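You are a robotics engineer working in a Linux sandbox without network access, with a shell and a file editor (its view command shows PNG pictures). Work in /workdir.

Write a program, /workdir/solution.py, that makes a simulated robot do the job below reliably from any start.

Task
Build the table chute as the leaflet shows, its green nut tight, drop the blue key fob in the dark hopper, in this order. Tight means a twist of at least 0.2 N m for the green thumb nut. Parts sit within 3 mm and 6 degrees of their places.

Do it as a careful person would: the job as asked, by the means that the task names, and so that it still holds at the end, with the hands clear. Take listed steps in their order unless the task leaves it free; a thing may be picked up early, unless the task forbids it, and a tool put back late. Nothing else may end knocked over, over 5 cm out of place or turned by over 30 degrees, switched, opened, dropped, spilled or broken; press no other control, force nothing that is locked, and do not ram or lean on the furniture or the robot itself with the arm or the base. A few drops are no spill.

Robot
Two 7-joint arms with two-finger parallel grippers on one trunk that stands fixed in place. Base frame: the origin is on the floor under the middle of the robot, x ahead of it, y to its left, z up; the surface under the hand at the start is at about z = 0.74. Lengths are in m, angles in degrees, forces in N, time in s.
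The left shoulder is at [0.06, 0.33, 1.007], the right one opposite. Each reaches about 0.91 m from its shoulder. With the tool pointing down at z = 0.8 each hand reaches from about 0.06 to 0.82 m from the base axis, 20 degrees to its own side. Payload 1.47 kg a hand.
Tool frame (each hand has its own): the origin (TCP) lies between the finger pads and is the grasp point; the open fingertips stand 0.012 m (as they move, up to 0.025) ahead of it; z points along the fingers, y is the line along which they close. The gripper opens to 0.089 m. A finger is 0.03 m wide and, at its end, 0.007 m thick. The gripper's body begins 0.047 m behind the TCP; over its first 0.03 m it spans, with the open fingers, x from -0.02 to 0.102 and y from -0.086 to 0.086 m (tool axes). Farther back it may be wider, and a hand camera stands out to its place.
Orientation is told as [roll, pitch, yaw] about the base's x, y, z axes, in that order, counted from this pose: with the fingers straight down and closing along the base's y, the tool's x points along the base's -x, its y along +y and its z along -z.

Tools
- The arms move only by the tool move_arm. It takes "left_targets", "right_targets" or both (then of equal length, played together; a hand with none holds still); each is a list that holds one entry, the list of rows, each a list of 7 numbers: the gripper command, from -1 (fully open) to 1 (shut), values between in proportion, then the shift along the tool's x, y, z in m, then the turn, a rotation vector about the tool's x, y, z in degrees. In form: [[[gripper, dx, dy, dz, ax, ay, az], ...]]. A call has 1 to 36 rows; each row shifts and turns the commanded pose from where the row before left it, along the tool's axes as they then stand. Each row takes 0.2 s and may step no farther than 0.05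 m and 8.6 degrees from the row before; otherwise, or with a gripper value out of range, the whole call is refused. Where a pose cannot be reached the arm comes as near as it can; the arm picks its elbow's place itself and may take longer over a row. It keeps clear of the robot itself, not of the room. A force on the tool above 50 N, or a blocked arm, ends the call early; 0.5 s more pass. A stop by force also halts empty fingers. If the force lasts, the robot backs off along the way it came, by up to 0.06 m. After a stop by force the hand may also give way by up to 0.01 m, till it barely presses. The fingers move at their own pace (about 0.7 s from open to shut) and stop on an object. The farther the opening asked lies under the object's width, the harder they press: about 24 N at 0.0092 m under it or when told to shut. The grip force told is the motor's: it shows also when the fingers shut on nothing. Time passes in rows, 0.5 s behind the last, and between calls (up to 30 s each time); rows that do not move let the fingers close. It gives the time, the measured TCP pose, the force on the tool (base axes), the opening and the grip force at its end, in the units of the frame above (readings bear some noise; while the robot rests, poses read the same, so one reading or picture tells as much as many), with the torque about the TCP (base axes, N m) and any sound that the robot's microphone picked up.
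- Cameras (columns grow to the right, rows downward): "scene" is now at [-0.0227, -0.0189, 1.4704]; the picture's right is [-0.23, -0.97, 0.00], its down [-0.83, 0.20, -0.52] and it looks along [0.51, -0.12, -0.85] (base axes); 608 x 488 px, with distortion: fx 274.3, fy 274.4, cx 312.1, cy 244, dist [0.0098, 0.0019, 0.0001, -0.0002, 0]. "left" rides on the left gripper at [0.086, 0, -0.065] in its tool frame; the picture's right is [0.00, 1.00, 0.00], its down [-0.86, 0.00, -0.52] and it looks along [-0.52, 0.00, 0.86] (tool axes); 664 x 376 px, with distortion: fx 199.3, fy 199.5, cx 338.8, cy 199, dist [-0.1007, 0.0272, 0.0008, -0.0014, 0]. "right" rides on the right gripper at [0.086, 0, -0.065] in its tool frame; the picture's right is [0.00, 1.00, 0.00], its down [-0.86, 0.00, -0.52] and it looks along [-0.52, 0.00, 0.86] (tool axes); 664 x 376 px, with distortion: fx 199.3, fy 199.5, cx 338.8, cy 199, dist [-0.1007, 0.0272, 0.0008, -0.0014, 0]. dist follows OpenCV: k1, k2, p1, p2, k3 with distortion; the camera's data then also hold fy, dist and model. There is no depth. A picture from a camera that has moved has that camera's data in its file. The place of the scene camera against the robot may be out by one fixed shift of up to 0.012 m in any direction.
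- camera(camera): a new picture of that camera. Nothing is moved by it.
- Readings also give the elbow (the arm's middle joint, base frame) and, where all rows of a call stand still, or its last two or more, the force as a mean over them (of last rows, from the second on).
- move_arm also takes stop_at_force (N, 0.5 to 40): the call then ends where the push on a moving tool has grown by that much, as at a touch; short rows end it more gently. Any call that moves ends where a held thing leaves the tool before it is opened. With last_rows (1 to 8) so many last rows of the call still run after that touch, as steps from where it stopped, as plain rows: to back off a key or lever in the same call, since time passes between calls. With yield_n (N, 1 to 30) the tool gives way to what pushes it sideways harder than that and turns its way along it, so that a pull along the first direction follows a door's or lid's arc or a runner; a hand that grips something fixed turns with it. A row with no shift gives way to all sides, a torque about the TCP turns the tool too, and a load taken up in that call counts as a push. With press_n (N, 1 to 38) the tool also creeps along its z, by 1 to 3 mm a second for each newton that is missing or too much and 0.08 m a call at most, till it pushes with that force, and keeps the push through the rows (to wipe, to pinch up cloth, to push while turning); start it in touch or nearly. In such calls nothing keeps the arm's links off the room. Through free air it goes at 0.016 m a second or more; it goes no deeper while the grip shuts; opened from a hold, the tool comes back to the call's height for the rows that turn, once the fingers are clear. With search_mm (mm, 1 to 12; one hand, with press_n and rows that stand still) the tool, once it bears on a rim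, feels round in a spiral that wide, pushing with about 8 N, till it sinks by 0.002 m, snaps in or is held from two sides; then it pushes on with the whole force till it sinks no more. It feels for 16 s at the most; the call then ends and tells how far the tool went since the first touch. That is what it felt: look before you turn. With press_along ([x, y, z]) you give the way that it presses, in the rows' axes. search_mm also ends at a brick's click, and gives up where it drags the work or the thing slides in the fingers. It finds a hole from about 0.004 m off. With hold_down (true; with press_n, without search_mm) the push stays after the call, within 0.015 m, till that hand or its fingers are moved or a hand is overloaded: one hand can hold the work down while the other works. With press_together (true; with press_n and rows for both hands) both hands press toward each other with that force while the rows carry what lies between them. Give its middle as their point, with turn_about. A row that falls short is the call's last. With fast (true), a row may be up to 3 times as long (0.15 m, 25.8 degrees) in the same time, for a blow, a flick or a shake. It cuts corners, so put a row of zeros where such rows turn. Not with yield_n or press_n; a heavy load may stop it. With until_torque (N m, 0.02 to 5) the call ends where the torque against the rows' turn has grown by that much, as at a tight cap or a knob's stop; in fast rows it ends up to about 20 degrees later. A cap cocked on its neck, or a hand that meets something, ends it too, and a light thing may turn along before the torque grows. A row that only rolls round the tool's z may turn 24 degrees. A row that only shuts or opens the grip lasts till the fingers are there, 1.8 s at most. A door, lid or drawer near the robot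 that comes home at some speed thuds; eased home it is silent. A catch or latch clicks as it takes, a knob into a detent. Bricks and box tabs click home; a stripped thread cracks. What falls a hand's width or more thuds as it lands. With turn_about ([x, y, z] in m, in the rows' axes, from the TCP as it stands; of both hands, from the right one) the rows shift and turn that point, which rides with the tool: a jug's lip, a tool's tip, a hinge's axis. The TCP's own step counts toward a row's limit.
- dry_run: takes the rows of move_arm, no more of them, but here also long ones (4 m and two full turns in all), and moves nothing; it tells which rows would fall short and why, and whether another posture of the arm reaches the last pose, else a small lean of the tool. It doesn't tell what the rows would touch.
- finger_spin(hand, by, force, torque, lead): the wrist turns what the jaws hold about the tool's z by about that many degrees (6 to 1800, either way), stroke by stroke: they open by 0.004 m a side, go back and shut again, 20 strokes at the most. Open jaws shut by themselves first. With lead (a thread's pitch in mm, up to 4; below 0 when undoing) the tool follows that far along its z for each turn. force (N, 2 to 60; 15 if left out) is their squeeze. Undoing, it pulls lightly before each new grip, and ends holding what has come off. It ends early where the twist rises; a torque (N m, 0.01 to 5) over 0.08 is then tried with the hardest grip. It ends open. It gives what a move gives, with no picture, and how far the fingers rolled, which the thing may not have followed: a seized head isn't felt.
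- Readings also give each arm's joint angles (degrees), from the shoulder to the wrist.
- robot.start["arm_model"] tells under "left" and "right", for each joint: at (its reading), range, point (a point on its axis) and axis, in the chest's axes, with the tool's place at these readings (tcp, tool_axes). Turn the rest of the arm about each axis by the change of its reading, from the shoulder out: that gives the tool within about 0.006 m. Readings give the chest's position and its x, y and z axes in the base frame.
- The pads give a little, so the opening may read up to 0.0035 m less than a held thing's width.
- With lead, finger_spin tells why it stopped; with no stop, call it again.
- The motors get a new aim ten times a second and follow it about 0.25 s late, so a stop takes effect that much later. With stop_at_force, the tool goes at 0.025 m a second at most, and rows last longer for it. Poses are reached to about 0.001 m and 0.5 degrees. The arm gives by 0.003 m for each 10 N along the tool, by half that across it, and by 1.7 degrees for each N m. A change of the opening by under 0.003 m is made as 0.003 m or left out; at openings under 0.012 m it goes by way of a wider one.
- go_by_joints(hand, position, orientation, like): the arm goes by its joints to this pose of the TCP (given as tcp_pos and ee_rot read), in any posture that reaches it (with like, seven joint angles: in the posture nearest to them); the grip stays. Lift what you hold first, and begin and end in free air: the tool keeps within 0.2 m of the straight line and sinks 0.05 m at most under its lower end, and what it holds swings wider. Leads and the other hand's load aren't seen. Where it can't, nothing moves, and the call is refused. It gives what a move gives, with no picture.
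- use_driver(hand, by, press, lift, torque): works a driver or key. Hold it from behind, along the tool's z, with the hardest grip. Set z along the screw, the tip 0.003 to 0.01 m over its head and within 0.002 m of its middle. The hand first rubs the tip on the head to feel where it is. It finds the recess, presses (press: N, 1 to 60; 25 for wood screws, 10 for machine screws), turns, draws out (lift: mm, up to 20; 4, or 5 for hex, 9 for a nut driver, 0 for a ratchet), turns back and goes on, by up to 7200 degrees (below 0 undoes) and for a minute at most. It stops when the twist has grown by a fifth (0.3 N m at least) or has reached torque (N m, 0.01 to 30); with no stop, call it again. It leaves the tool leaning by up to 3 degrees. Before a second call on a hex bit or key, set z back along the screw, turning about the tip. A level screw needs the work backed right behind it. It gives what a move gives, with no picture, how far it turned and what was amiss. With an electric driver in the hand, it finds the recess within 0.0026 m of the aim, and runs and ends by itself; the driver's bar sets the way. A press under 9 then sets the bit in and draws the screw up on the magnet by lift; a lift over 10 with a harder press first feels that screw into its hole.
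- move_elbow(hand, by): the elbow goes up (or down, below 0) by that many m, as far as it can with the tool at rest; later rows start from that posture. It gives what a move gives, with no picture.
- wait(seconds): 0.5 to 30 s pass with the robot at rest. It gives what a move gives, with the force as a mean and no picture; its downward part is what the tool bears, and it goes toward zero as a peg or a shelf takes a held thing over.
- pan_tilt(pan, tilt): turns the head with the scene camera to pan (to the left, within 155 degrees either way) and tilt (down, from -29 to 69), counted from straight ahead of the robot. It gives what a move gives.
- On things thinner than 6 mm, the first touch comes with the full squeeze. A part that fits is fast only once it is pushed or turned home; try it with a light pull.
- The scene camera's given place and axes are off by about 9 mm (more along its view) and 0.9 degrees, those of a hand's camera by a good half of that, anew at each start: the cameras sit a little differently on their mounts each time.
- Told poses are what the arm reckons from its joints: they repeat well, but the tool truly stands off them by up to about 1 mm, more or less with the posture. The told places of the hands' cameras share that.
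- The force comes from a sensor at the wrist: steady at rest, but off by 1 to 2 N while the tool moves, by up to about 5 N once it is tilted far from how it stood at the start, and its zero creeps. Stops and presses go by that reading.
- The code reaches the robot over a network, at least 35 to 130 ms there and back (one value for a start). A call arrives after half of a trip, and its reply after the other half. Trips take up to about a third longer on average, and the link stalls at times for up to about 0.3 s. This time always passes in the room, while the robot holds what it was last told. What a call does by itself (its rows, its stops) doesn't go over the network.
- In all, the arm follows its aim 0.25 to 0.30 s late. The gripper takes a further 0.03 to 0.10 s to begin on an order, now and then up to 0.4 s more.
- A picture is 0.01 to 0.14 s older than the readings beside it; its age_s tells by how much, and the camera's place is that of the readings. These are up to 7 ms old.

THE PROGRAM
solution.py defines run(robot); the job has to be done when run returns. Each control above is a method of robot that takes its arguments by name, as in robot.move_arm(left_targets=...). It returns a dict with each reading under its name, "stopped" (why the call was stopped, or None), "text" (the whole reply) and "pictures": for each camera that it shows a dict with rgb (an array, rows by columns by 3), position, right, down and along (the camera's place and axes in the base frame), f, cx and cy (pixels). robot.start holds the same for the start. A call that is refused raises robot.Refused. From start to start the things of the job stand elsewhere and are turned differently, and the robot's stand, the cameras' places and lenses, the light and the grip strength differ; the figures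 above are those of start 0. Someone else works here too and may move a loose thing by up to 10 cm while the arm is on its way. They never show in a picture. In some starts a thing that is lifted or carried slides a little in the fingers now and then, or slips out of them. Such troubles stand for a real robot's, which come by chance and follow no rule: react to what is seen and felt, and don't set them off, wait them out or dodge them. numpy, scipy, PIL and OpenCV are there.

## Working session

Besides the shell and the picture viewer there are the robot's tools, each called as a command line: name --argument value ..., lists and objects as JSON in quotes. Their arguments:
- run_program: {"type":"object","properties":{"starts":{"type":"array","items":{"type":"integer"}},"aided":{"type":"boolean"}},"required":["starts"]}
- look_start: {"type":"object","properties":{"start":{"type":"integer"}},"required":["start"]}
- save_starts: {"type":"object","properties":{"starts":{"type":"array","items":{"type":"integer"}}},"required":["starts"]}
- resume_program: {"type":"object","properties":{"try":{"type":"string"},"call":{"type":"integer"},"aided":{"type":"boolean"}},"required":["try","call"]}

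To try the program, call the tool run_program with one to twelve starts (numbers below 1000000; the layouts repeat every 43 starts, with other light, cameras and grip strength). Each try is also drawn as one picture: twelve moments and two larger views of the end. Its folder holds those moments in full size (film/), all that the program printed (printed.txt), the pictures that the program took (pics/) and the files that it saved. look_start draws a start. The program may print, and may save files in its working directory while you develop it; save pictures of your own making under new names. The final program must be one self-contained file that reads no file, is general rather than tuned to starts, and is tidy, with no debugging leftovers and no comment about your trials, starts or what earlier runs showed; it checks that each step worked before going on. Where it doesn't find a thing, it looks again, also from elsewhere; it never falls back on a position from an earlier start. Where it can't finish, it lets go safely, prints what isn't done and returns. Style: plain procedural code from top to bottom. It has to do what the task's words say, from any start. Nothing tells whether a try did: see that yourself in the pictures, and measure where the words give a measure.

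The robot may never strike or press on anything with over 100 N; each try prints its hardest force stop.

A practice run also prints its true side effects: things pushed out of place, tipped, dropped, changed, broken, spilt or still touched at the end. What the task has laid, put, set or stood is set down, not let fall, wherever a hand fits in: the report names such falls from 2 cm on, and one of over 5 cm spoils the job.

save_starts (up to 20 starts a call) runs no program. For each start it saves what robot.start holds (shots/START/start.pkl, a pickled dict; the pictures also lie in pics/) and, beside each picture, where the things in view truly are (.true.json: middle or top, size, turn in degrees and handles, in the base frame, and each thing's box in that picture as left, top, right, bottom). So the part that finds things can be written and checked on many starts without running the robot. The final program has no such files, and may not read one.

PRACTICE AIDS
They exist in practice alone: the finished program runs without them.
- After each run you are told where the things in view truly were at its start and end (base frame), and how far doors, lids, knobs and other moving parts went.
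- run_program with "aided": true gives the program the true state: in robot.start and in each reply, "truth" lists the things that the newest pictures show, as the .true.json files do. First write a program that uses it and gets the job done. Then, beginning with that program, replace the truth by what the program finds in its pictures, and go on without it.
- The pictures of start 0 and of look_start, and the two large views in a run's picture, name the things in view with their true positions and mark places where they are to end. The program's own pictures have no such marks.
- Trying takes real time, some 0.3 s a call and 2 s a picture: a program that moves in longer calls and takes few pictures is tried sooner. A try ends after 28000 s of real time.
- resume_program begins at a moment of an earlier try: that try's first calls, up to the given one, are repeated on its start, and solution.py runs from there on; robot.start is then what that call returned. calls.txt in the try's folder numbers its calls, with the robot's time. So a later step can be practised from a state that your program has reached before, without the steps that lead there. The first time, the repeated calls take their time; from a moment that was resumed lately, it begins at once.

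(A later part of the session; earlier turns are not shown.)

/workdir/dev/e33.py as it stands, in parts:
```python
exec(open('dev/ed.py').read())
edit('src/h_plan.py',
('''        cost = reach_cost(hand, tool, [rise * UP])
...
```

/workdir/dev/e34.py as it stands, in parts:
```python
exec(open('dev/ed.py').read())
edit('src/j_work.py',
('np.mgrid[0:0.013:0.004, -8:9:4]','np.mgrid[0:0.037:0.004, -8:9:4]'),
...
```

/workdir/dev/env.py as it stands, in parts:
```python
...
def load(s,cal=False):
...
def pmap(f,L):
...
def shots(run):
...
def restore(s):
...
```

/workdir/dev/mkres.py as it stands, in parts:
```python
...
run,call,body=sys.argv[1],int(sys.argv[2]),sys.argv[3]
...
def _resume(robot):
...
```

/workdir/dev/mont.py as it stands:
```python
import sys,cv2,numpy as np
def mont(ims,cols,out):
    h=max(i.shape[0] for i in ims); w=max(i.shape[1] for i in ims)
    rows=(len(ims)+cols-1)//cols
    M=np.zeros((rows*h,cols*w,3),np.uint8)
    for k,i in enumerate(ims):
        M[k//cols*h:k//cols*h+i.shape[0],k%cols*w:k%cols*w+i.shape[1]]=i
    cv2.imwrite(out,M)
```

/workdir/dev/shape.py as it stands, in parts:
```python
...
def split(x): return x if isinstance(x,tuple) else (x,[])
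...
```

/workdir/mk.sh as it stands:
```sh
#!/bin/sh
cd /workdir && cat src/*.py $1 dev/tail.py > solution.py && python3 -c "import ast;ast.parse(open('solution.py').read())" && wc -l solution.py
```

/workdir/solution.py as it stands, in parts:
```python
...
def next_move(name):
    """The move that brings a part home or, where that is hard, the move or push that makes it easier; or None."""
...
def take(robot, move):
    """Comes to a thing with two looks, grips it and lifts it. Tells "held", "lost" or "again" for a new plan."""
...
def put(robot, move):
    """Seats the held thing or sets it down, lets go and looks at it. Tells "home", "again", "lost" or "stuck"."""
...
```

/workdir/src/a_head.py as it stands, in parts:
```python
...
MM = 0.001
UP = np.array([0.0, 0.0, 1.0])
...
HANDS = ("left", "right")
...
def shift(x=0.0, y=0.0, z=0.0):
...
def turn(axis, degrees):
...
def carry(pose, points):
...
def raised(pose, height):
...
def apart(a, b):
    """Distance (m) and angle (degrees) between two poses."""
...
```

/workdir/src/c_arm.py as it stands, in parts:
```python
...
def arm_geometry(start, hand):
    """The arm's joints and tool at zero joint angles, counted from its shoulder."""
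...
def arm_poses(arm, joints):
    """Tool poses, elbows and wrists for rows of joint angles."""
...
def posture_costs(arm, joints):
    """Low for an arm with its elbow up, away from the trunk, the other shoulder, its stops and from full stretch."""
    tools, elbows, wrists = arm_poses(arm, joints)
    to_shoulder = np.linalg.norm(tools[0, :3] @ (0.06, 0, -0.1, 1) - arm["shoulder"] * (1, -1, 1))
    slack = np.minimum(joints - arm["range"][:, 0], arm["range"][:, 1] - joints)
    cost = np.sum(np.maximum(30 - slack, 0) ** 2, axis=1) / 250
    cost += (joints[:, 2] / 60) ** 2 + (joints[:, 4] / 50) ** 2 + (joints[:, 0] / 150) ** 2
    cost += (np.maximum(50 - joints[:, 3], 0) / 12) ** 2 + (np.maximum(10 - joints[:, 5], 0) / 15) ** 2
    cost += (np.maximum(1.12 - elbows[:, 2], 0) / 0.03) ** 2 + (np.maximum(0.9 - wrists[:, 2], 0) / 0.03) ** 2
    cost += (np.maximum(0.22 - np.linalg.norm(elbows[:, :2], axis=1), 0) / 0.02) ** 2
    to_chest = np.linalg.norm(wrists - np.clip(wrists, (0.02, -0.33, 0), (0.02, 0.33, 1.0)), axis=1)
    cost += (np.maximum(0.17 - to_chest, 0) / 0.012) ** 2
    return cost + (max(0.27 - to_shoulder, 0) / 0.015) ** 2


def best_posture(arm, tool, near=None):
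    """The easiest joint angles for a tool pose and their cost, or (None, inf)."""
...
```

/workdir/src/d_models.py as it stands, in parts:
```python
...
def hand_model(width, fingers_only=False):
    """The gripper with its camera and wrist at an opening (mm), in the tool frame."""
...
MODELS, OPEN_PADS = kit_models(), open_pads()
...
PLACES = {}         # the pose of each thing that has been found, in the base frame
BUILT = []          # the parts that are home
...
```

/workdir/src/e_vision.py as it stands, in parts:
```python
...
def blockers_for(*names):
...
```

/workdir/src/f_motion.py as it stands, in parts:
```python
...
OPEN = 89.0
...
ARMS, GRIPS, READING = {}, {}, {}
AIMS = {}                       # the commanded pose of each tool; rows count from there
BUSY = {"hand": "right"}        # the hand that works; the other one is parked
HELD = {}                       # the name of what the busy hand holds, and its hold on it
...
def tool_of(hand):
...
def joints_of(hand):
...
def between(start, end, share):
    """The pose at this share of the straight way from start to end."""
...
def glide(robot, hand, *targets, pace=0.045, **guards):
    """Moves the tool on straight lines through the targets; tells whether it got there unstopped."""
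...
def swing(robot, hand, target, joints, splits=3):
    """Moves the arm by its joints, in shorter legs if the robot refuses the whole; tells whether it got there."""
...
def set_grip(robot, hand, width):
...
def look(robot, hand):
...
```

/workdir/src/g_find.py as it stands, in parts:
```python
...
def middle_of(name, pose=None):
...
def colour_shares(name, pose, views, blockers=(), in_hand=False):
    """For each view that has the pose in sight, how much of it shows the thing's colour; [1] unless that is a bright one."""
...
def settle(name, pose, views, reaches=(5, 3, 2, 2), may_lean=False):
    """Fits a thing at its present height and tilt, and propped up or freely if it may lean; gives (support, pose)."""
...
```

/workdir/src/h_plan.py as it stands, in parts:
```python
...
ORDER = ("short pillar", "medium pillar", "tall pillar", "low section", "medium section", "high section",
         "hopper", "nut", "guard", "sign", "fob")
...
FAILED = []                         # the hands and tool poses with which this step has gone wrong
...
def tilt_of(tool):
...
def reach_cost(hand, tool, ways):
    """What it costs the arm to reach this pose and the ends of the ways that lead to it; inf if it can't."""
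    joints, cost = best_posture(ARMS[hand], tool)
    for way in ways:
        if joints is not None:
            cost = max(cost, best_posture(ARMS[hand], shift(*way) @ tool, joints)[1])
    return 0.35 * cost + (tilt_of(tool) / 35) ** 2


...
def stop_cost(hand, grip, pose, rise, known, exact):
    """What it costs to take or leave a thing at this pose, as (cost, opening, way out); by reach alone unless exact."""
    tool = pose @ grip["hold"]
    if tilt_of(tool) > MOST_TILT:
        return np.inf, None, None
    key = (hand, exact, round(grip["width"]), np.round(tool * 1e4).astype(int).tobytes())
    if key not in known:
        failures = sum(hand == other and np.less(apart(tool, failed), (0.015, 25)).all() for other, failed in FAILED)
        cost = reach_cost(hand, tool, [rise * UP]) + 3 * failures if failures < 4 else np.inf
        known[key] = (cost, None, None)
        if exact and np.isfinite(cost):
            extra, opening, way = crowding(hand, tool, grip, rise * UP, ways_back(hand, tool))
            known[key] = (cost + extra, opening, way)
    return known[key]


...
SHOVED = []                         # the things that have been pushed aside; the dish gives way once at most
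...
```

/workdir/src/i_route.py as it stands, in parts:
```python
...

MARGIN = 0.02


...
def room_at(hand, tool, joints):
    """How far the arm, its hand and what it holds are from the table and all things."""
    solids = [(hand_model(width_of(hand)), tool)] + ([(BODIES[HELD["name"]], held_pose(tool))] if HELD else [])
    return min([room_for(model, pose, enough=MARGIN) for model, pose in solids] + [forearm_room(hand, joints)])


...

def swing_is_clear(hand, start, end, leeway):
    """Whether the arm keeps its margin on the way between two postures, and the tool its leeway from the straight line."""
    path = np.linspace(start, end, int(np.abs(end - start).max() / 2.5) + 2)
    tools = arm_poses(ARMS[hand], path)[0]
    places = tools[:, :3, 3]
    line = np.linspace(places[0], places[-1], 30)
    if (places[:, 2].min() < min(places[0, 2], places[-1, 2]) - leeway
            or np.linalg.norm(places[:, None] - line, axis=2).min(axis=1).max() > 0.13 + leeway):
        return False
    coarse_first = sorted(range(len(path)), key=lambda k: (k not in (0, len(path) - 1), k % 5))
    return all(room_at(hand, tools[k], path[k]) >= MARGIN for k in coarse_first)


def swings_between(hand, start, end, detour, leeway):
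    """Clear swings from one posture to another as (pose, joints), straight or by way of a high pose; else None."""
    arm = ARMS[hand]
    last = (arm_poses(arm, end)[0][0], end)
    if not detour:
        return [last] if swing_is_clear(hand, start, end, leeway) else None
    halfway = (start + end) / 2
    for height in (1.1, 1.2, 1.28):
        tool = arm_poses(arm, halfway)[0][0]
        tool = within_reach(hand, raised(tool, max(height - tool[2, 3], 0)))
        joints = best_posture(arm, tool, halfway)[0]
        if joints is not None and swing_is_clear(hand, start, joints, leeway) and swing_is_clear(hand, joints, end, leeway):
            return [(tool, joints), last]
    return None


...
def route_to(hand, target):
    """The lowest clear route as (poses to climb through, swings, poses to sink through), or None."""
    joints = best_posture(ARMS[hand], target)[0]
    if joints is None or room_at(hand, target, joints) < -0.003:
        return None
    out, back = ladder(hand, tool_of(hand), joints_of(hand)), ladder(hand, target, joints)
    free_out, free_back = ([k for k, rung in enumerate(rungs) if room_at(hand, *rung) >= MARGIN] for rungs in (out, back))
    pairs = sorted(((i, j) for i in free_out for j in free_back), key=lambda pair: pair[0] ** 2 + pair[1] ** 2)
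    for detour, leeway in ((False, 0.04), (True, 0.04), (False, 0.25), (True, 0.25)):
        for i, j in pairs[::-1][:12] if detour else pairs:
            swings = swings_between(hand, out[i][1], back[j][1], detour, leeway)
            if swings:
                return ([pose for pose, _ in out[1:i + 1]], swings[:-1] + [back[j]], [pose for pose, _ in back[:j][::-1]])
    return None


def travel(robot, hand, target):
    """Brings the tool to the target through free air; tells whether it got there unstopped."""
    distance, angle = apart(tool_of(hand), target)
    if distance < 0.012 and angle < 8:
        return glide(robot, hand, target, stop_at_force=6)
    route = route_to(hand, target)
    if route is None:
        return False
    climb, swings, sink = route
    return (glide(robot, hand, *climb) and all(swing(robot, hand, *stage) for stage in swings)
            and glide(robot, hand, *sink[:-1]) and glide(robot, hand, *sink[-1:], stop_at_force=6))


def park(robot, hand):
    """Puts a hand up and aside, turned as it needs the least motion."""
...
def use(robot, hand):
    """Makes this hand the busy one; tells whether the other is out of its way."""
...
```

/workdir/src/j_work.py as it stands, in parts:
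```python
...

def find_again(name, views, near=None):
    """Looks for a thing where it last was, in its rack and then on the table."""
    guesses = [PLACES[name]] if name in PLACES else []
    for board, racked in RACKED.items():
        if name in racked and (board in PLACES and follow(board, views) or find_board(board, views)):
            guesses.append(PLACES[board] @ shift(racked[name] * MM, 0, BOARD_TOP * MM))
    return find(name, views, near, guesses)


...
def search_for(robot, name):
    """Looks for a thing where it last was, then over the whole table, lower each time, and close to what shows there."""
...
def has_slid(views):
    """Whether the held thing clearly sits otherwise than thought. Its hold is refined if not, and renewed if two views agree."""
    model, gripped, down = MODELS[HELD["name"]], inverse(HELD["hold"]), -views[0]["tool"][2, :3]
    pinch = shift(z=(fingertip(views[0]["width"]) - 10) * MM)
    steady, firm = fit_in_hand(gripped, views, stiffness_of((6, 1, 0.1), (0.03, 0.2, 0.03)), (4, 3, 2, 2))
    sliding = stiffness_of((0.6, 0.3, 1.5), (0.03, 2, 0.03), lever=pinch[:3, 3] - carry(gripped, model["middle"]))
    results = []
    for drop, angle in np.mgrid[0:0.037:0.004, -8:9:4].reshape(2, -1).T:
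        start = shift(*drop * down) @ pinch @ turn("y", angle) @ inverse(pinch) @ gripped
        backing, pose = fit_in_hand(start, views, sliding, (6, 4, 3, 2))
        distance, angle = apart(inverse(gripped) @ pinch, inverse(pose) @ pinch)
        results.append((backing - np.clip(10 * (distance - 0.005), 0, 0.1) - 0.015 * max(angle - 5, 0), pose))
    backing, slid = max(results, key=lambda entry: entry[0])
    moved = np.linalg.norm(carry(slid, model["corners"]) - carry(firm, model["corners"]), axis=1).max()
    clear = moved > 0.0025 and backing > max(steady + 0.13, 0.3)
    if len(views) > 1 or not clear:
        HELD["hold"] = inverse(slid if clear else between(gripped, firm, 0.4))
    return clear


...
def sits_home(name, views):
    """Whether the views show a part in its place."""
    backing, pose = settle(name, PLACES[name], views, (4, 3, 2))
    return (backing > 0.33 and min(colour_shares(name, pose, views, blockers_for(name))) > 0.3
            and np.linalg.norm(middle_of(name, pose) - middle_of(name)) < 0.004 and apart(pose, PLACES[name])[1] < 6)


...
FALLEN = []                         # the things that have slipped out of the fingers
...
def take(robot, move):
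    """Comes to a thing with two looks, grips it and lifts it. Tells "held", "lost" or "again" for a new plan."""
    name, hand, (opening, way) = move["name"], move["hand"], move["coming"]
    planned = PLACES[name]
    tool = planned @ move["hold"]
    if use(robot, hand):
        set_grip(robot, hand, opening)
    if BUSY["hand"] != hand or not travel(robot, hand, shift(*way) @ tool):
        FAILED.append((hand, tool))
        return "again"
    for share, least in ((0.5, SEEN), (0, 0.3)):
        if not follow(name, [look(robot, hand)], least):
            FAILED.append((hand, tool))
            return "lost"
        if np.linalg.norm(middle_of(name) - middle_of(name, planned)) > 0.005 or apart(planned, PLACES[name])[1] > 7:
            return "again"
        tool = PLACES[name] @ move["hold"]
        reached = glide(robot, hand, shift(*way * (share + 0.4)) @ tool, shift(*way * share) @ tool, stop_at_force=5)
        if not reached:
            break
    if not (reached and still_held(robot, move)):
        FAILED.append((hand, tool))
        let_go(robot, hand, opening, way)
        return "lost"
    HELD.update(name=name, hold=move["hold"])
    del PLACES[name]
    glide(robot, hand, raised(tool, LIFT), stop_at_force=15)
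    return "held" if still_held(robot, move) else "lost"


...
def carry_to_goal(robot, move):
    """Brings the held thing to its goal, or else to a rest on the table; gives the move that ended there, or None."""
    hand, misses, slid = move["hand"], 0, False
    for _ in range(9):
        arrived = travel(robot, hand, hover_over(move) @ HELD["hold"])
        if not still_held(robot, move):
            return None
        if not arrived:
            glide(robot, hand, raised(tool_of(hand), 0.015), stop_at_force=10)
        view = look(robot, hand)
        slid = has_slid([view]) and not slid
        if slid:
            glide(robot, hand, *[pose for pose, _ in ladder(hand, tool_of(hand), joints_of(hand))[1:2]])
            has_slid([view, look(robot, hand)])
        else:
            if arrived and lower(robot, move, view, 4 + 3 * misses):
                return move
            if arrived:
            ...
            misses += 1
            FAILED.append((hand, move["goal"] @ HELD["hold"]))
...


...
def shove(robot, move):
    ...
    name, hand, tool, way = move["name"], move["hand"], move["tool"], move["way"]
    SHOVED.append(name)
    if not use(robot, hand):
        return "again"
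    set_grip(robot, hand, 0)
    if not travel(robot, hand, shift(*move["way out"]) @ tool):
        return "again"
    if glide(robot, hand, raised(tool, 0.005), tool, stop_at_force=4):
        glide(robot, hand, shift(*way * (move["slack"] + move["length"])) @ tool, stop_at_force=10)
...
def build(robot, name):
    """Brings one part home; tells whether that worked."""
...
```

View /workdir/runs/032_start1013/film.png

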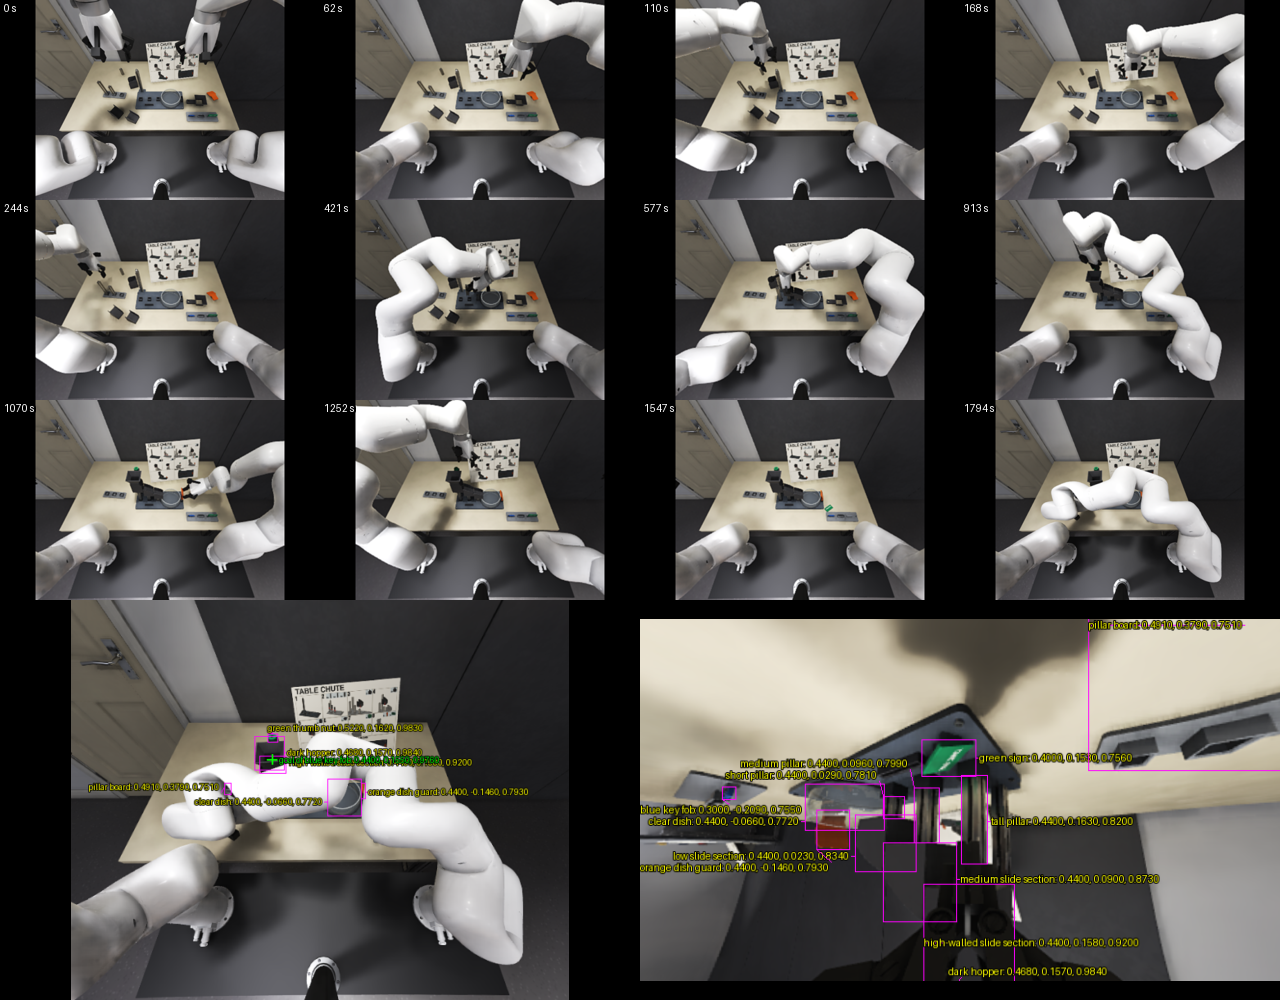

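```bash
cd /workdir && cp -r src /tmp/src_032 && cat dev/ed.py && python3 - <<'E'
import sys;sys.path.insert(0,'dev')
def sub(f,a,b):
    s=open('src/'+f).read();assert s.count(a)==1,(f,a,s.count(a));open('src/'+f,'w').write(s.replace(a,b))
sub('c_arm.py','''    to_shoulder = np.linalg.norm(tools[0, :3] @ (0.06, 0, -0.1, 1) - arm["shoulder"] * (1, -1, 1))
''','''    camera_and_back = carry(tools[0], np.array([(0.06, 0, -0.1), (0, 0, -0.26)]))
    to_shoulder = np.linalg.norm(camera_and_back - arm["shoulder"] * (1, -1, 1), axis=1)
''')
sub('c_arm.py','''    return cost + (max(0.27 - to_shoulder, 0) / 0.015) ** 2
''','''    return cost + np.sum((np.maximum((0.27, 0.225) - to_shoulder, 0) / (0.015, 0.025)) ** 2)
''')
sub('h_plan.py','''    """What it costs the arm to reach this pose and the ends of the ways that lead to it; inf if it can't."""
    joints, cost = best_posture(ARMS[hand], tool)
    for way in ways:
        if joints is not None:
            cost = max(cost, best_posture(ARMS[hand], shift(*way) @ tool, joints)[1])
    return 0.35 * cost + (tilt_of(tool) / 35) ** 2
''','''    """What it costs the arm to reach this pose and the ends of the ways that lead to it; inf if it can't or keeps failing."""
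    joints, cost = best_posture(ARMS[hand], tool)
    for way in ways:
        if joints is not None:
            cost = max(cost, best_posture(ARMS[hand], shift(*way) @ tool, joints)[1])
    failures = sum(hand == other and np.less(apart(tool, failed), (0.015, 25)).all() for other, failed in FAILED)
    return 0.35 * cost + (tilt_of(tool) / 35) ** 2 + 3 * failures if failures < 4 else np.inf
''')
sub('h_plan.py','''        failures = sum(hand == other and np.less(apart(tool, failed), (0.015, 25)).all() for other, failed in FAILED)
        cost = reach_cost(hand, tool, [rise * UP]) + 3 * failures if failures < 4 else np.inf
''','''        cost = reach_cost(hand, tool, [rise * UP])
''')
sub('i_route.py','''def travel(robot, hand, target):
    """Brings the tool to the target through free air; tells whether it got there unstopped."""
    distance, angle = apart(tool_of(hand), target)
    if distance < 0.012 and angle < 8:
        return glide(robot, hand, target, stop_at_force=6)
    route = route_to(hand, target)
    if route is None:
        return False
    climb, swings, sink = route
    return (glide(robot, hand, *climb) and all(swing(robot, hand, *stage) for stage in swings)
            and glide(robot, hand, *sink[:-1]) and glide(robot, hand, *sink[-1:], stop_at_force=6))
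''','''def is_next_door(hand, target):
    """Whether the straight way to the target is short, and no tighter than its ends."""
    distance, angle = apart(tool_of(hand), target)
    if distance > 0.06 or angle > 12:
        return False
    rooms = [room_at(hand, between(tool_of(hand), target, share), joints_of(hand)) for share in np.linspace(0, 1, 9)]
    return distance < 0.012 or min(rooms) > max(min(rooms[0], rooms[-1], 0.008) - MM, 0)


def travel(robot, hand, target):
    """Brings the tool to the target through free air; tells whether it got there. Stopped on the way down, it backs out."""
    if is_next_door(hand, target):
        return glide(robot, hand, target, stop_at_force=6)
    climb, swings, sink = route_to(hand, target) or ([], [], [])
    if not (swings and glide(robot, hand, *climb) and all(swing(robot, hand, *stage) for stage in swings)):
        return False
    if glide(robot, hand, *sink[:-1]) and glide(robot, hand, *sink[-1:], stop_at_force=6):
        return True
    passed = np.argmin([apart(pose, tool_of(hand))[0] for pose in sink])
    glide(robot, hand, *sink[:passed][::-1], swings[-1][0])
    return False
''')
sub('j_work.py','''    """Looks for a thing where it last was, in its rack and then on the table."""
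    guesses = [PLACES[name]] if name in PLACES else []
''','''    """Looks for a thing where it last was, in its rack and then on the table."""
    guesses = [PLACES[name] @ play for play in plays_of(name)] if name in PLACES else []
''')
sub('j_work.py','''def find_again(name, views, near=None):''','''def plays_of(name):
    """How a part may sit besides just as it was put: the guard leaning in its slot, the sign beside its slot."""
    return [np.eye(4)] + {"guard": [turn("x", -4)], "sign": [shift(y=0.0085), shift(y=-0.0085)]}.get(name, [])


def find_again(name, views, near=None):''')
sub('j_work.py','''    clear = moved > 0.0025 and backing > max(steady + 0.13, 0.3)
''','''    clear = moved > 0.0025 and backing > max(steady + (0.13 if len(views) == 1 else 0.08), 0.3)
''')
sub('j_work.py','''    backing, pose = settle(name, PLACES[name], views, (4, 3, 2))
    return (backing > 0.33 and min(colour_shares(name, pose, views, blockers_for(name))) > 0.3
            and np.linalg.norm(middle_of(name, pose) - middle_of(name)) < 0.004 and apart(pose, PLACES[name])[1] < 6)
''','''    backing, pose = max((settle(name, PLACES[name] @ play, views, (4, 3, 2)) for play in plays_of(name)),
                        key=lambda entry: entry[0])
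    return (backing > 0.33 and min(colour_shares(name, pose, views, blockers_for(name))) > 0.3
            and np.less(apart(pose, PLACES[name]), (0.004, 6)).all())
''')
sub('j_work.py','''        if not arrived:
            glide(robot, hand, raised(tool_of(hand), 0.015), stop_at_force=10)
''','')
sub('j_work.py','''    SHOVED.append(name)
    if not use(robot, hand):
        return "again"
    set_grip(robot, hand, 0)
    if not travel(robot, hand, shift(*move["way out"]) @ tool):
        return "again"
''','''    if use(robot, hand):
        set_grip(robot, hand, 0)
    if BUSY["hand"] != hand or not travel(robot, hand, shift(*move["way out"]) @ tool):
        FAILED.append((hand, tool))
        return "again"
    SHOVED.append(name)
''')
E
cat > dev/t46.py <<'E'
"sits_home on all logged post-release looks"
exec(open('dev/env.py').read())
import re
def job(d):
    try: S=shots(d)
    except Exception as e: return ''
    o=[]
    for l in open(d+'/dev.txt'):
        m=re.search(r' put  <(.*?) (left|right)',l)
        if m: name=m[1]
        m=re.search(r'^ *(\d+) .*= sits_home (\w+) .*sup (\S+)',l)
        if m and int(m[1]) in S:
            v=restore(S[int(m[1])]);r=sits_home(name,[v])
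            b,p=max((settle(name, PLACES[name] @ play, [v], (4, 3, 2)) for play in plays_of(name)),key=lambda e:e[0])
            dd,a=apart(p,PLACES[name])
            if not r or m[2]=='False' or dd>0.0025 or a>4.5: o.append('%s %s %s was %s now %s %.2f %.1fmm %.1f'%(d[5:],m[1],name,m[2],r,b,dd*1000,a))
    return '\n'.join(o)
with mp.Pool(2) as P:
    for o in P.imap(job,sorted(glob.glob('runs/02[2-9]*')+glob.glob('runs/032*'))):
        if o: print(o)
E
python3 dev/t46.py
```

```text
def edit(p,*pairs):
    s=open(p).read()
    for a,b in pairs:
        assert a in s,(p,a)
        s=s.replace(a,b)
    open(p,'w').write(s)
def cut(p,a,b,new=''):
    s=open(p).read();i=s.index(a);j=s.index(b,i+1) if b else len(s)
    open(p,'w').write(s[:i]+new+s[j:])
022_start64 207 medium section was False now False 0.31 0.5mm 1.2
022_start65 403 guard was False now True 0.84 1.3mm 4.0
022_start66 396 guard was False now True 0.81 1.8mm 4.6
022_start66 405 guard was True now True 0.79 3.2mm 2.5
023_start67 90 medium pillar was False now False 0.30 1.0mm 1.9
023_start68 93 medium pillar was False now False 0.27 0.5mm 1.1
023_start71 361 guard was False now True 0.79 1.3mm 4.0
023_start72 94 medium pillar was False now False 0.33 0.7mm 1.7
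023_start72 404 guard was False now True 0.83 0.7mm 4.0
023_start73 432 guard was False now True 0.79 0.9mm 5.1
023_start73 441 guard was True now True 0.80 3.3mm 1.7
023_start75 94 medium pillar was False now False 0.26 1.3mm 0.2
023_start77 441 guard was False now True 0.84 2.2mm 5.5
023_start77 450 guard was True now False 0.75 7.2mm 3.4
023_start78 330 nut was True now True 0.66 2.7mm 0.0
023_start78 354 guard was False now True 0.80 2.0mm 4.9
023_start78 363 guard was True now False 0.77 4.4mm 3.1
024_start110 559 guard was False now True 0.83 1.0mm 4.5
024_start110 568 guard was True now True 0.71 2.7mm 3.6
024_start67 494 guard was True now True 0.89 2.6mm 0.8
024_start79 458 guard was False now True 0.86 1.0mm 5.0
024_start80 140 tall pillar was True now True 0.79 2.9mm 2.5
024_start80 434 guard was False now True 0.81 2.4mm 4.7
024_start80 443 guard was True now False 0.76 5.1mm 2.2
024_start81 493 guard was False now True 0.93 1.6mm 4.3
024_start81 502 guard was True now True 0.86 1.0mm 4.9
024_start85 363 guard was False now True 0.89 1.0mm 5.2
024_start85 372 guard was True now False 0.71 4.5mm 1.8
025_start100 72 short pillar was False now False 0.24 1.7mm 1.6
025_start100 424 guard was False now True 0.89 1.4mm 4.0
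025_start104 358 guard was True now True 0.82 3.5mm 2.8
025_start104 381 sign was True now True 0.64 2.9mm 0.6
025_start108 366 guard was False now True 0.84 2.1mm 5.1
025_start117 337 guard was False now True 0.85 1.8mm 4.0
025_start117 346 guard was False now True 0.77 1.0mm 4.1
025_start117 389 guard was False now True 0.79 1.0mm 4.0
025_start117 398 guard was False now True 0.90 0.6mm 4.0
025_start117 430 guard was False now True 0.89 2.0mm 5.9
025_start91 211 hopper was True now True 0.61 2.5mm 0.1
025_start91 366 guard was True now True 0.86 3.1mm 1.0
029_start1000 369 guard was False now True 0.85 1.2mm 4.7
029_start1002 358 guard was False now True 0.85 0.2mm 4.0
029_start1002 367 guard was True now True 0.81 3.6mm 2.0
029_start1003 461 guard was False now True 0.86 0.9mm 4.0
029_start1005 360 guard was False now True 0.84 2.6mm 5.7
029_start1005 369 guard was True now False 0.77 6.3mm 1.9
029_start1006 457 guard was True now True 0.87 3.9mm 1.3
029_start1008 427 guard was True now True 0.89 3.0mm 4.0
032_start1010 575 guard was False now True 0.83 1.7mm 4.0
032_start1010 584 guard was True now True 0.75 2.7mm 1.2
032_start1011 230 hopper was True now True 0.65 2.6mm 0.5
032_start1012 433 guard was True now True 0.87 2.5mm 2.8
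032_start1013 518 guard was False now True 0.88 0.8mm 4.0
032_start1013 527 guard was False now True 0.70 0.6mm 4.2
032_start1013 712 guard was True now True 0.90 2.6mm 0.3
032_start1014 471 guard was True now True 0.88 2.5mm 3.4
032_start1017 370 guard was False now True 0.85 2.3mm 5.8
032_start1018 461 sign was True now False 0.86 10.0mm 0.5
```

```bash
cd /workdir && sed -i 's/np.less(apart(pose, PLACES\[name\]), (0.004, 6))/np.less(apart(pose, PLACES[name]), (0.004, 8))/' src/j_work.py && cat > dev/t46.py <<'E'
"sits_home on all logged post-release looks, with the further views"
exec(open('dev/env.py').read())
import re
def job(d):
    try: S=shots(d)
    except Exception as e: return ''
    o=[];first=None
    for l in open(d+'/dev.txt'):
        m=re.search(r' put  <(.*?) (left|right)',l)
        if m: name=m[1];first=None
        m=re.search(r'^ *(\d+) .*= sits_home (\w+) .*sup (\S+)',l)
        if m and int(m[1]) in S:
            if first is None: first=int(m[1]);continue
            V=[restore(S[c]) for c in S if first<=c<=int(m[1])];r=sits_home(name,V)
            b,p=max((settle(name, PLACES[name] @ play, V, (4, 3, 2)) for play in plays_of(name)),key=lambda e:e[0])
            dd,a=apart(p,PLACES[name])
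            o.append('%s %s %s %d was %s now %s %.2f %.1fmm %.1f'%(d[5:],m[1],name,len(V),m[2],r,b,dd*1000,a))
    return '\n'.join(o)
with mp.Pool(2) as P:
    for o in P.imap(job,sorted(glob.glob('runs/02[2-9]*')+glob.glob('runs/032*'))):
        if o: print(o)
E
python3 dev/t46.py; cat > /tmp/body.py <<'E'
def run(robot):
    _resume(robot)
    for h in HANDS: AIMS[h]=tool_of(h)
    FALLEN.append('sign')
    views=[look(robot,'right')]
    search_for(robot,'sign')
    for name in ORDER[len(BUILT):]:
        if not build(robot,name): break
        BUILT.append(name)
    park(robot,BUSY['hand'])
E
python3 dev/mkres.py 032_start1013 730 /tmp/body.py; sed -n '726,731p' runs/032_start1013/calls.txt
```

```text
022_start64 220 medium section 5 was True now True 0.42 1.2mm 1.0
022_start65 412 guard 5 was True now True 0.77 1.0mm 4.0
022_start66 405 guard 5 was True now True 0.79 0.8mm 4.0
023_start67 102 medium pillar 5 was True now True 0.64 0.3mm 2.0
023_start68 106 medium pillar 5 was True now True 0.65 0.7mm 2.1
023_start71 370 guard 5 was True now True 0.68 1.1mm 4.0
023_start72 107 medium pillar 5 was True now True 0.64 0.8mm 0.4
023_start72 413 guard 5 was True now True 0.77 0.6mm 4.0
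023_start73 441 guard 5 was True now True 0.74 0.5mm 4.0
023_start75 108 medium pillar 5 was True now True 0.62 1.1mm 1.3
023_start77 450 guard 5 was True now True 0.77 1.5mm 4.6
023_start78 363 guard 5 was True now True 0.73 0.3mm 4.0
024_start110 568 guard 5 was True now True 0.73 0.1mm 4.0
024_start79 467 guard 5 was True now True 0.77 0.3mm 4.0
024_start80 443 guard 5 was True now True 0.75 1.5mm 4.0
024_start81 502 guard 5 was True now True 0.78 1.2mm 4.4
024_start85 372 guard 5 was True now True 0.77 0.8mm 4.0
025_start100 82 short pillar 5 was True now True 0.67 0.9mm 0.7
025_start100 433 guard 5 was True now True 0.67 1.8mm 0.3
025_start108 375 guard 5 was True now True 0.77 0.6mm 4.0
025_start117 346 guard 5 was False now True 0.73 0.9mm 4.0
025_start117 398 guard 5 was False now True 0.76 0.6mm 4.1
025_start117 439 guard 5 was True now True 0.77 0.5mm 4.0
029_start1000 378 guard 5 was True now True 0.71 0.3mm 4.0
029_start1002 367 guard 5 was True now True 0.77 0.5mm 4.0
029_start1003 470 guard 5 was True now True 0.75 0.5mm 4.0
029_start1005 369 guard 5 was True now True 0.76 0.6mm 4.0
032_start1010 584 guard 5 was True now True 0.77 1.9mm 4.0
032_start1013 527 guard 5 was False now True 0.74 0.9mm 4.0
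032_start1017 379 guard 5 was True now True 0.76 0.8mm 4.0
2265 solution.py
726 1536.2 s go_by_joints
727 1536.3 s camera
728 1538.8 s go_by_joints
729 1538.8 s camera
730 1547.2 s go_by_joints
731 1548.2 s move_arm
```

```bash
cd /workdir && cat > /tmp/body.py <<'E'
def run(robot):
    _resume(robot)
    for h in HANDS: AIMS[h]=tool_of(h)
    FALLEN.append('sign')
    PLACES['sign']=np.array(%s)
    for k in range(2):
        move=next_move('sign')
        if take(robot,move)=='held': put(robot,move)
E
python3 - <<'E'
exec(open('/workdir/dev/env.py').read())
S=shots('032_start1013');V=[restore(S[c]) for c in (726,728,730)]
print(find_again('sign',V,middle_of('sign')),middle_of('sign'))
s=open('/tmp/body.py').read()%PLACES['sign'].tolist();open('/tmp/body.py','w').write(s)
E
python3 dev/mkres.py 032_start1013 730 /tmp/body.py; cat /tmp/src_032/*.py /tmp/res.py dev/tail.py > solution.py
```

```text
True [ 0.367 -0.198  0.742]
2263 solution.py
```

resume_program --try "032_start1013" --call 729 --aided true

```text
start 1013: the program ran to its end; ended at 1629 s after 50 calls; force stops 0; side effects: none; picture: runs/033_start1013/film.png
truly, at the start (base frame, m): short pillar middle [0.722, 0.359, 0.773], turned 139.0 degrees; low slide section middle [0.284, 0.2, 0.774], turned -113.0 degrees; medium pillar middle [0.491, 0.379, 0.797], turned -96.0 degrees; medium slide section middle [0.321, 0.319, 0.777], turned -120.0 degrees; tall pillar middle [0.497, 0.439, 0.818], turned -96.0 degrees; high-walled slide section middle [0.588, 0.239, 0.781], turned 109.0 degrees; dark hopper middle [0.419, -0.259, 0.762], turned -3.0 degrees; green sign middle [0.297, -0.352, 0.763], turned -91.0 degrees; orange dish guard middle [0.475, -0.401, 0.752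], turned 107.0 degrees; blue key fob middle [0.3, -0.209, 0.755], turned -91.0 degrees; dark hopper top [0.418, -0.287, 0.754], turned -3.0 degrees; clear dish middle [0.44, -0.066, 0.772], turned -90.0 degrees
truly, at the end (base frame, m): short pillar middle [0.44, 0.029, 0.781], turned 0.0 degrees; low slide section middle [0.44, 0.023, 0.834], turned -90.0 degrees; medium pillar middle [0.44, 0.096, 0.799], turned -90.0 degrees; medium slide section middle [0.44, 0.09, 0.873], turned -90.0 degrees; tall pillar middle [0.44, 0.163, 0.82], turned 90.0 degrees; high-walled slide section middle [0.44, 0.158, 0.92], turned -90.0 degrees; dark hopper middle [0.468, 0.157, 0.984], turned -84.0 degrees; green sign middle [0.326, 0.09, 0.742], turned -131.0 degrees; orange dish guard middle [0.44, -0.144, 0.793], turned -180.0 degrees; green thumb nut middle [0.522, 0.162, 0.983], turned -69.0 degrees; blue key fob middle [0.299, -0.209, 0.755], turned -91.0 degrees; dark hopper top [0.44, 0.154, 0.976], turned -84.0 degrees; clear dish middle [0.44, -0.066, 0.772], turned -90.0 degrees; pillar board middle [0.491, 0.379, 0.751], turned -96.0 degrees; print board middle [0.298, -0.283, 0.751], turned -91.0 degrees; chute leaflet middle [0.745, -0.096, 0.873], turned -81.0 degrees
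```

```bash
cd /workdir && grep -v "\.look" runs/033_start1013/dev.txt | cut -c1-170 | grep -n -B4 -A2 "MOVED dark\|SLID"; ls runs/033_start1013/film; ls runs/033_start1013/pics | head -40
```

```text
51-  39 1612.6    .move_arm r 1   [264.5 146.9 807.1] F [-0.3 -0.9  0.5]  w60.1   
52-  39 1613.4  = take held  
53-  39 1613.4  put  <sign right c11.9 w60 tilt 50/50 cam 90/-0 open 80/80>
54-  40 1613.4    .move_arm r 2   [264.7 146.9 847.8] F [-0.2 -0.9  0.8]  w60.1   
55:  41 1614.6    #MOVED dark hopper [0.469, 0.162, 0.984] -90.0 -> [0.468, 0.157, 0.984] -84.0 0
56:  41 1614.6    #SLID green sign [-0.6 -0.6  2.5] gravity [-0.8  0.   0.6] tilt 90 1
57-  41 1614.6    .go_by_joints r   dt3.7 dq132 off3 [336.2  96.9 904.1] F [-0.5 -0.9  0.7]  w60.1   
58-  42 1618.3    .move_arm r 3   [367.2  96.5 838.6] F [-0.2 -0.9  0.8]  w60.1   
--
62-  46 1622.7    .move_arm r 2   [367.   97.6 838.4] F [-0.5 -0.9  0.4]  w60.1   
63-  47 1624.2    = has_slid True  held[-1.5  0.   3.6  0.   6.   0. ] 
64-  47 1624.2    = goal_for_held <sign right c3.6 w60 tilt 44/44 cam 90/-0 open 80/80>  
65-  48 1624.2    .move_arm r 3   [336.4  97.6 904.4] F [-0.2 -1.1  0.7]  w60.1   
66:  49 1626.5    #SLID green sign [-80.    8.6  28.6] gravity [-0.7  0.   0.7] tilt 1 90
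67-  49 1626.5    .go_by_joints r   dt1.6 dq35 off2 [339.4  97.9 834.9] F [-0.4 -0.8  0.6]  w0.0 stopped: the held thing left the tool  {'stopped (right hand)': 'the held th
68-  50 1628.1    .move_arm r 1   [339.7  97.7 835.1] F [-0.4 -0.7  0.6]  w0.0   
00_0s.png
01_62s.png
02_95s.png
03_168s.png
04_244s.png
05_354s.png
06_520s.png
07_714s.png
08_965s.png
09_1187s.png
10_1392s.png
11_1629s.png
787_right.json
787_right.png
796_left.json
796_left.png
798_left.json
798_left.png
808_left.json
808_left.png
821_right.json
821_right.png
823_right.json
823_right.png
833_right.json
833_right.png
835_right.json
835_right.png
```

```bash
cd /workdir && cat > /tmp/t7.py <<'E'
exec(open('dev/env.py').read())
for f in sorted(glob.glob('/tmp/src_032/c_arm.py')): exec(open(f).read())
S=shots('032_start1013');st=pickle.load(open('shots/%d/start.pkl'%(1013%43),'rb'))
for h in HANDS: ARMS[h]=arm_geometry(st,h);GRIPS[h]=OPEN
restore(S[762]);q0=joints_of('right');T0=S[762]['tool']
restore(S[776]);T1=S[776]['tool'].copy();T1[:3,3]=(0.3367,0.0971,0.904)
q1=best_posture(ARMS['right'],T1,joints_of('right'))[0];print(q0,q1)
path=np.linspace(q0,q1,21);T,E,W=arm_poses(ARMS['right'],path)
hm=hand_model(60);hop=carry(PLACES['hopper'],MODELS['hopper']['points'])
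from scipy.spatial import cKDTree
tree=cKDTree(hop)
for k in range(21):
    P=carry(T[k],hm['points']);d,i=tree.query(P);j=d.argmin()
    seg=W[k]+np.linspace(0,1,30)[:,None]*(E[k]-W[k]);d2=tree.query(seg)[0]
    print(k,(T[k][:3,3]*1000).round(),'tilt %.0f'%tilt_of(T[k]),'room %.0f'%(1000*room_at('right',T[k],path[k])),'hand %.0f at'%(d[j]*1000),(hm['points'][j]*1000).round(),'on',(hop[i[j]]*1000).round(),'fore %.0f @%.2f'%(d2.min()*1000,d2.argmin()/29),'wrist',(W[k]*1000).round())
E
python3 /tmp/t7.py
```

```text
[ 58.1  54.6  26.4  60.7 -27.8 109.1  -7.5] [ 55.808   7.843  17.447 129.133 -71.238  53.378 124.   ]
0 [265. 146. 847.] tilt 40 room 20 hand 93 at [ -10.   55. -160.] on [ 399.  204. 1005.] fore 169 @0.00 wrist [ 255.  247. 1084.]
1 [274. 146. 849.] tilt 39 room 20 hand 85 at [ -9.  77. -58.] on [412. 171. 962.] fore 175 @0.00 wrist [ 249.  242. 1088.]
2 [283. 146. 853.] tilt 38 room 20 hand 75 at [ -6.  79. -55.] on [412. 166. 962.] fore 181 @0.00 wrist [ 243.  236. 1092.]
3 [292. 146. 856.] tilt 38 room 20 hand 67 at [  6.  79. -55.] on [412. 169. 962.] fore 186 @0.00 wrist [ 237.  229. 1095.]
4 [300. 146. 860.] tilt 38 room 20 hand 60 at [  6.  79. -55.] on [412. 164. 962.] fore 191 @0.00 wrist [ 231.  222. 1097.]
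5 [308. 146. 864.] tilt 38 room 20 hand 56 at [  6.  79. -55.] on [412. 156. 962.] fore 196 @0.00 wrist [ 226.  214. 1100.]
6 [316. 145. 869.] tilt 38 room 20 hand 54 at [  6.  79. -55.] on [412. 149. 962.] fore 201 @0.00 wrist [ 221.  206. 1102.]
7 [323. 145. 873.] tilt 39 room 20 hand 54 at [  9.  77. -52.] on [412. 141. 962.] fore 206 @0.00 wrist [ 217.  196. 1103.]
8 [329. 144. 878.] tilt 39 room 20 hand 55 at [  6.  79. -55.] on [405. 128. 992.] fore 211 @0.00 wrist [ 212.  187. 1104.]
9 [334. 142. 883.] tilt 40 room 20 hand 52 at [ 93.  16. -63.] on [412. 190. 963.] fore 215 @0.00 wrist [ 208.  177. 1105.]
10 [339. 141. 887.] tilt 41 room 20 hand 42 at [ 93.  16. -63.] on [412. 190. 963.] fore 218 @0.00 wrist [ 204.  166. 1106.]
11 [343. 139. 891.] tilt 43 room 16 hand 30 at [104.  16. -77.] on [ 400.  203. 1003.] fore 222 @0.00 wrist [ 201.  155. 1106.]
12 [346. 136. 895.] tilt 44 room 12 hand 21 at [104.  16. -77.] on [ 399.  203. 1006.] fore 225 @0.00 wrist [ 197.  143. 1106.]
13 [348. 133. 899.] tilt 45 room 15 hand 20 at [ 98.  16. -64.] on [ 399.  188. 1006.] fore 228 @0.00 wrist [ 194.  131. 1106.]
14 [349. 130. 902.] tilt 46 room 16 hand 20 at [ 96.  13. -61.] on [ 399.  175. 1006.] fore 230 @0.00 wrist [ 191.  118. 1105.]
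15 [350. 126. 904.] tilt 47 room 17 hand 23 at [ 96.  13. -61.] on [ 399.  163. 1006.] fore 233 @0.00 wrist [ 188.  105. 1104.]
16 [349. 122. 906.] tilt 48 room 20 hand 28 at [ 96.  13. -61.] on [ 399.  148. 1006.] fore 236 @0.00 wrist [ 185.   92. 1103.]
17 [347. 116. 906.] tilt 49 room 20 hand 33 at [ 96.   6. -61.] on [ 399.  140. 1006.] fore 240 @0.00 wrist [ 182.   78. 1101.]
18 [345. 111. 906.] tilt 49 room 20 hand 38 at [ 96.   0. -61.] on [ 398.  130. 1006.] fore 245 @0.00 wrist [ 180.   64. 1099.]
19 [341. 104. 906.] tilt 50 room 20 hand 43 at [ 96. -13. -61.] on [ 398.  128. 1006.] fore 251 @0.00 wrist [ 177.   49. 1097.]
20 [337.  97. 904.] tilt 50 room 20 hand 50 at [ 96. -13. -61.] on [ 398.  123. 1006.] fore 257 @0.00 wrist [ 174.   34. 1095.]
```

```bash
cd /workdir && python3 - <<'E'
def sub(f,a,b):
    s=open('src/'+f).read();assert s.count(a)==1,(f,a,s.count(a));open('src/'+f,'w').write(s.replace(a,b))
sub('i_route.py','''MARGIN = 0.02
''','''MARGIN, STRAY = 0.02, 0.03      # the room that a swing keeps, and how far the middle of a long one may stray
''')
sub('i_route.py','enough=MARGIN) for','enough=MARGIN + STRAY) for')
sub('i_route.py','''def swing_is_clear(hand, start, end, leeway):
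    """Whether the arm keeps its margin on the way between two postures, and the tool its leeway from the straight line."""
    path = np.linspace(start, end, int(np.abs(end - start).max() / 2.5) + 2)
    tools = arm_poses(ARMS[hand], path)[0]
''','''def swing_is_clear(hand, start, end, wary):
    """Whether the arm keeps its margin between two postures; a wary swing also stays near the straight line and may stray."""
    degrees, leeway = np.abs(end - start).max(), 0.04 if wary else 0.25
    path = np.linspace(start, end, int(degrees / 2.5) + 2)
    margins = MARGIN + wary * STRAY * min(degrees / 120, 1) * np.sin(np.linspace(0, np.pi, len(path)))
    tools = arm_poses(ARMS[hand], path)[0]
''')
sub('i_route.py','path[k]) >= MARGIN for k','path[k]) > margins[k] - 1e-6 for k')
s=open('src/i_route.py').read()
s=s.replace('def swings_between(hand, start, end, detour, leeway)','def swings_between(hand, start, end, detour, wary)').replace('end, leeway)','end, wary)').replace('joints, leeway)','joints, wary)').replace('detour, leeway)','detour, wary)')
s=s.replace('for detour, leeway in ((False, 0.04), (True, 0.04), (False, 0.25), (True, 0.25)):','for wary, detour in ((True, False), (True, True), (False, False), (False, True)):')
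open('src/i_route.py','w').write(s)
E
grep -n "leeway\|wary" src/i_route.py; cat > dev/t47.py <<'E'
"routes between consecutive logged looks: old against new"
exec(open('dev/env.py').read())
new=open('src/i_route.py').read();old=open('/tmp/src_032/i_route.py').read()
def job(d):
    S=shots(d);st=pickle.load(open('shots/%d/start.pkl'%(int(d.split('start')[1])%43),'rb'))
    for h in HANDS: ARMS[h]=arm_geometry(st,h)
    L=list(S.values());R={}
    for tag,code in (('old',old),('new',new)):
        exec(code,globals());o=[];t=time.process_time();calls=[]
        f=swings_between
        globals()['swings_between']=lambda *a:(calls.append(a[-1]),f(*a))[1]
        for a,b in zip(L,L[1:]):
            if a['hand']!=b['hand'] or apart(a['tool'],b['tool'])[0]<0.05 or 'plate' not in b['places']: continue
            PLACES.clear();PLACES.update(b['places']);HELD.clear();READING.update(a['reading'])
            if b['held']: continue
            r=route_to(a['hand'],b['tool']);o.append((len(r[0]),len(r[1]),len(r[2]),calls[-1] in (0.25,False)) if r else (np.nan,)*4)
        o=np.array(o,float);R[tag]='%s n%d none %d mean %s t%.0f'%(tag,len(o),np.isnan(o[:,0]).sum(),np.nanmean(o,axis=0).round(2),time.process_time()-t)
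    return d+' '+' | '.join(R.values())
pmap(job,sorted(glob.glob('runs/032*')))
E
python3 dev/t47.py
```

```text
38:def swing_is_clear(hand, start, end, wary):
39:    """Whether the arm keeps its margin between two postures; a wary swing also stays near the straight line and may stray."""
40:    degrees, leeway = np.abs(end - start).max(), 0.04 if wary else 0.25
42:    margins = MARGIN + wary * STRAY * min(degrees / 120, 1) * np.sin(np.linspace(0, np.pi, len(path)))
46:    if (places[:, 2].min() < min(places[0, 2], places[-1, 2]) - leeway
47:            or np.linalg.norm(places[:, None] - line, axis=2).min(axis=1).max() > 0.13 + leeway):
53:def swings_between(hand, start, end, detour, wary):
58:        return [last] if swing_is_clear(hand, start, end, wary) else None
64:        if joints is not None and swing_is_clear(hand, start, joints, wary) and swing_is_clear(hand, joints, end, wary):
86:    for wary, detour in ((True, False), (True, True), (False, False), (False, True)):
88:            swings = swings_between(hand, out[i][1], back[j][1], detour, wary)
runs/032_start1010 old n31 none 0 mean [0.97 1.   0.45 0.  ] t4 | new n31 none 0 mean [1.16 1.   0.87 0.  ] t4
runs/032_start1011 old n34 none 0 mean [0.85 1.   0.47 0.  ] t4 | new n34 none 0 mean [1.29 1.   0.94 0.  ] t5
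runs/032_start1012 old n28 none 0 mean [0.71 1.   0.43 0.  ] t3 | new n28 none 0 mean [1.25 1.   0.89 0.  ] t4
runs/032_start1013 old n150 none 0 mean [0.17 1.   0.11 0.  ] t14 | new n150 none 0 mean [0.31 1.   0.29 0.  ] t16
runs/032_start1014 old n34 none 0 mean [0.97 1.   0.59 0.  ] t4 | new n34 none 0 mean [1.38 1.   1.12 0.  ] t5
runs/032_start1015 old n28 none 0 mean [1.11 1.   0.68 0.  ] t3 | new n28 none 0 mean [1.61 1.   1.11 0.  ] t4
runs/032_start1016 old n28 none 0 mean [0.68 1.   0.36 0.  ] t3 | new n28 none 0 mean [1.21 1.   0.89 0.  ] t4
runs/032_start1017 old n38 none 0 mean [0.82 1.   0.55 0.  ] t4 | new n38 none 0 mean [1.29 1.   0.87 0.  ] t5
runs/032_start1018 old n24 none 1 mean [0.65 1.   0.35 0.  ] t2 | new n24 none 1 mean [1.17 1.   0.87 0.  ] t3
runs/032_start1019 old n25 none 0 mean [1.   1.   0.48 0.  ] t3 | new n25 none 0 mean [1.2  1.   1.08 0.  ] t3
```

```bash
cd /workdir && ./mk.sh
```

```text
2251 solution.py
```

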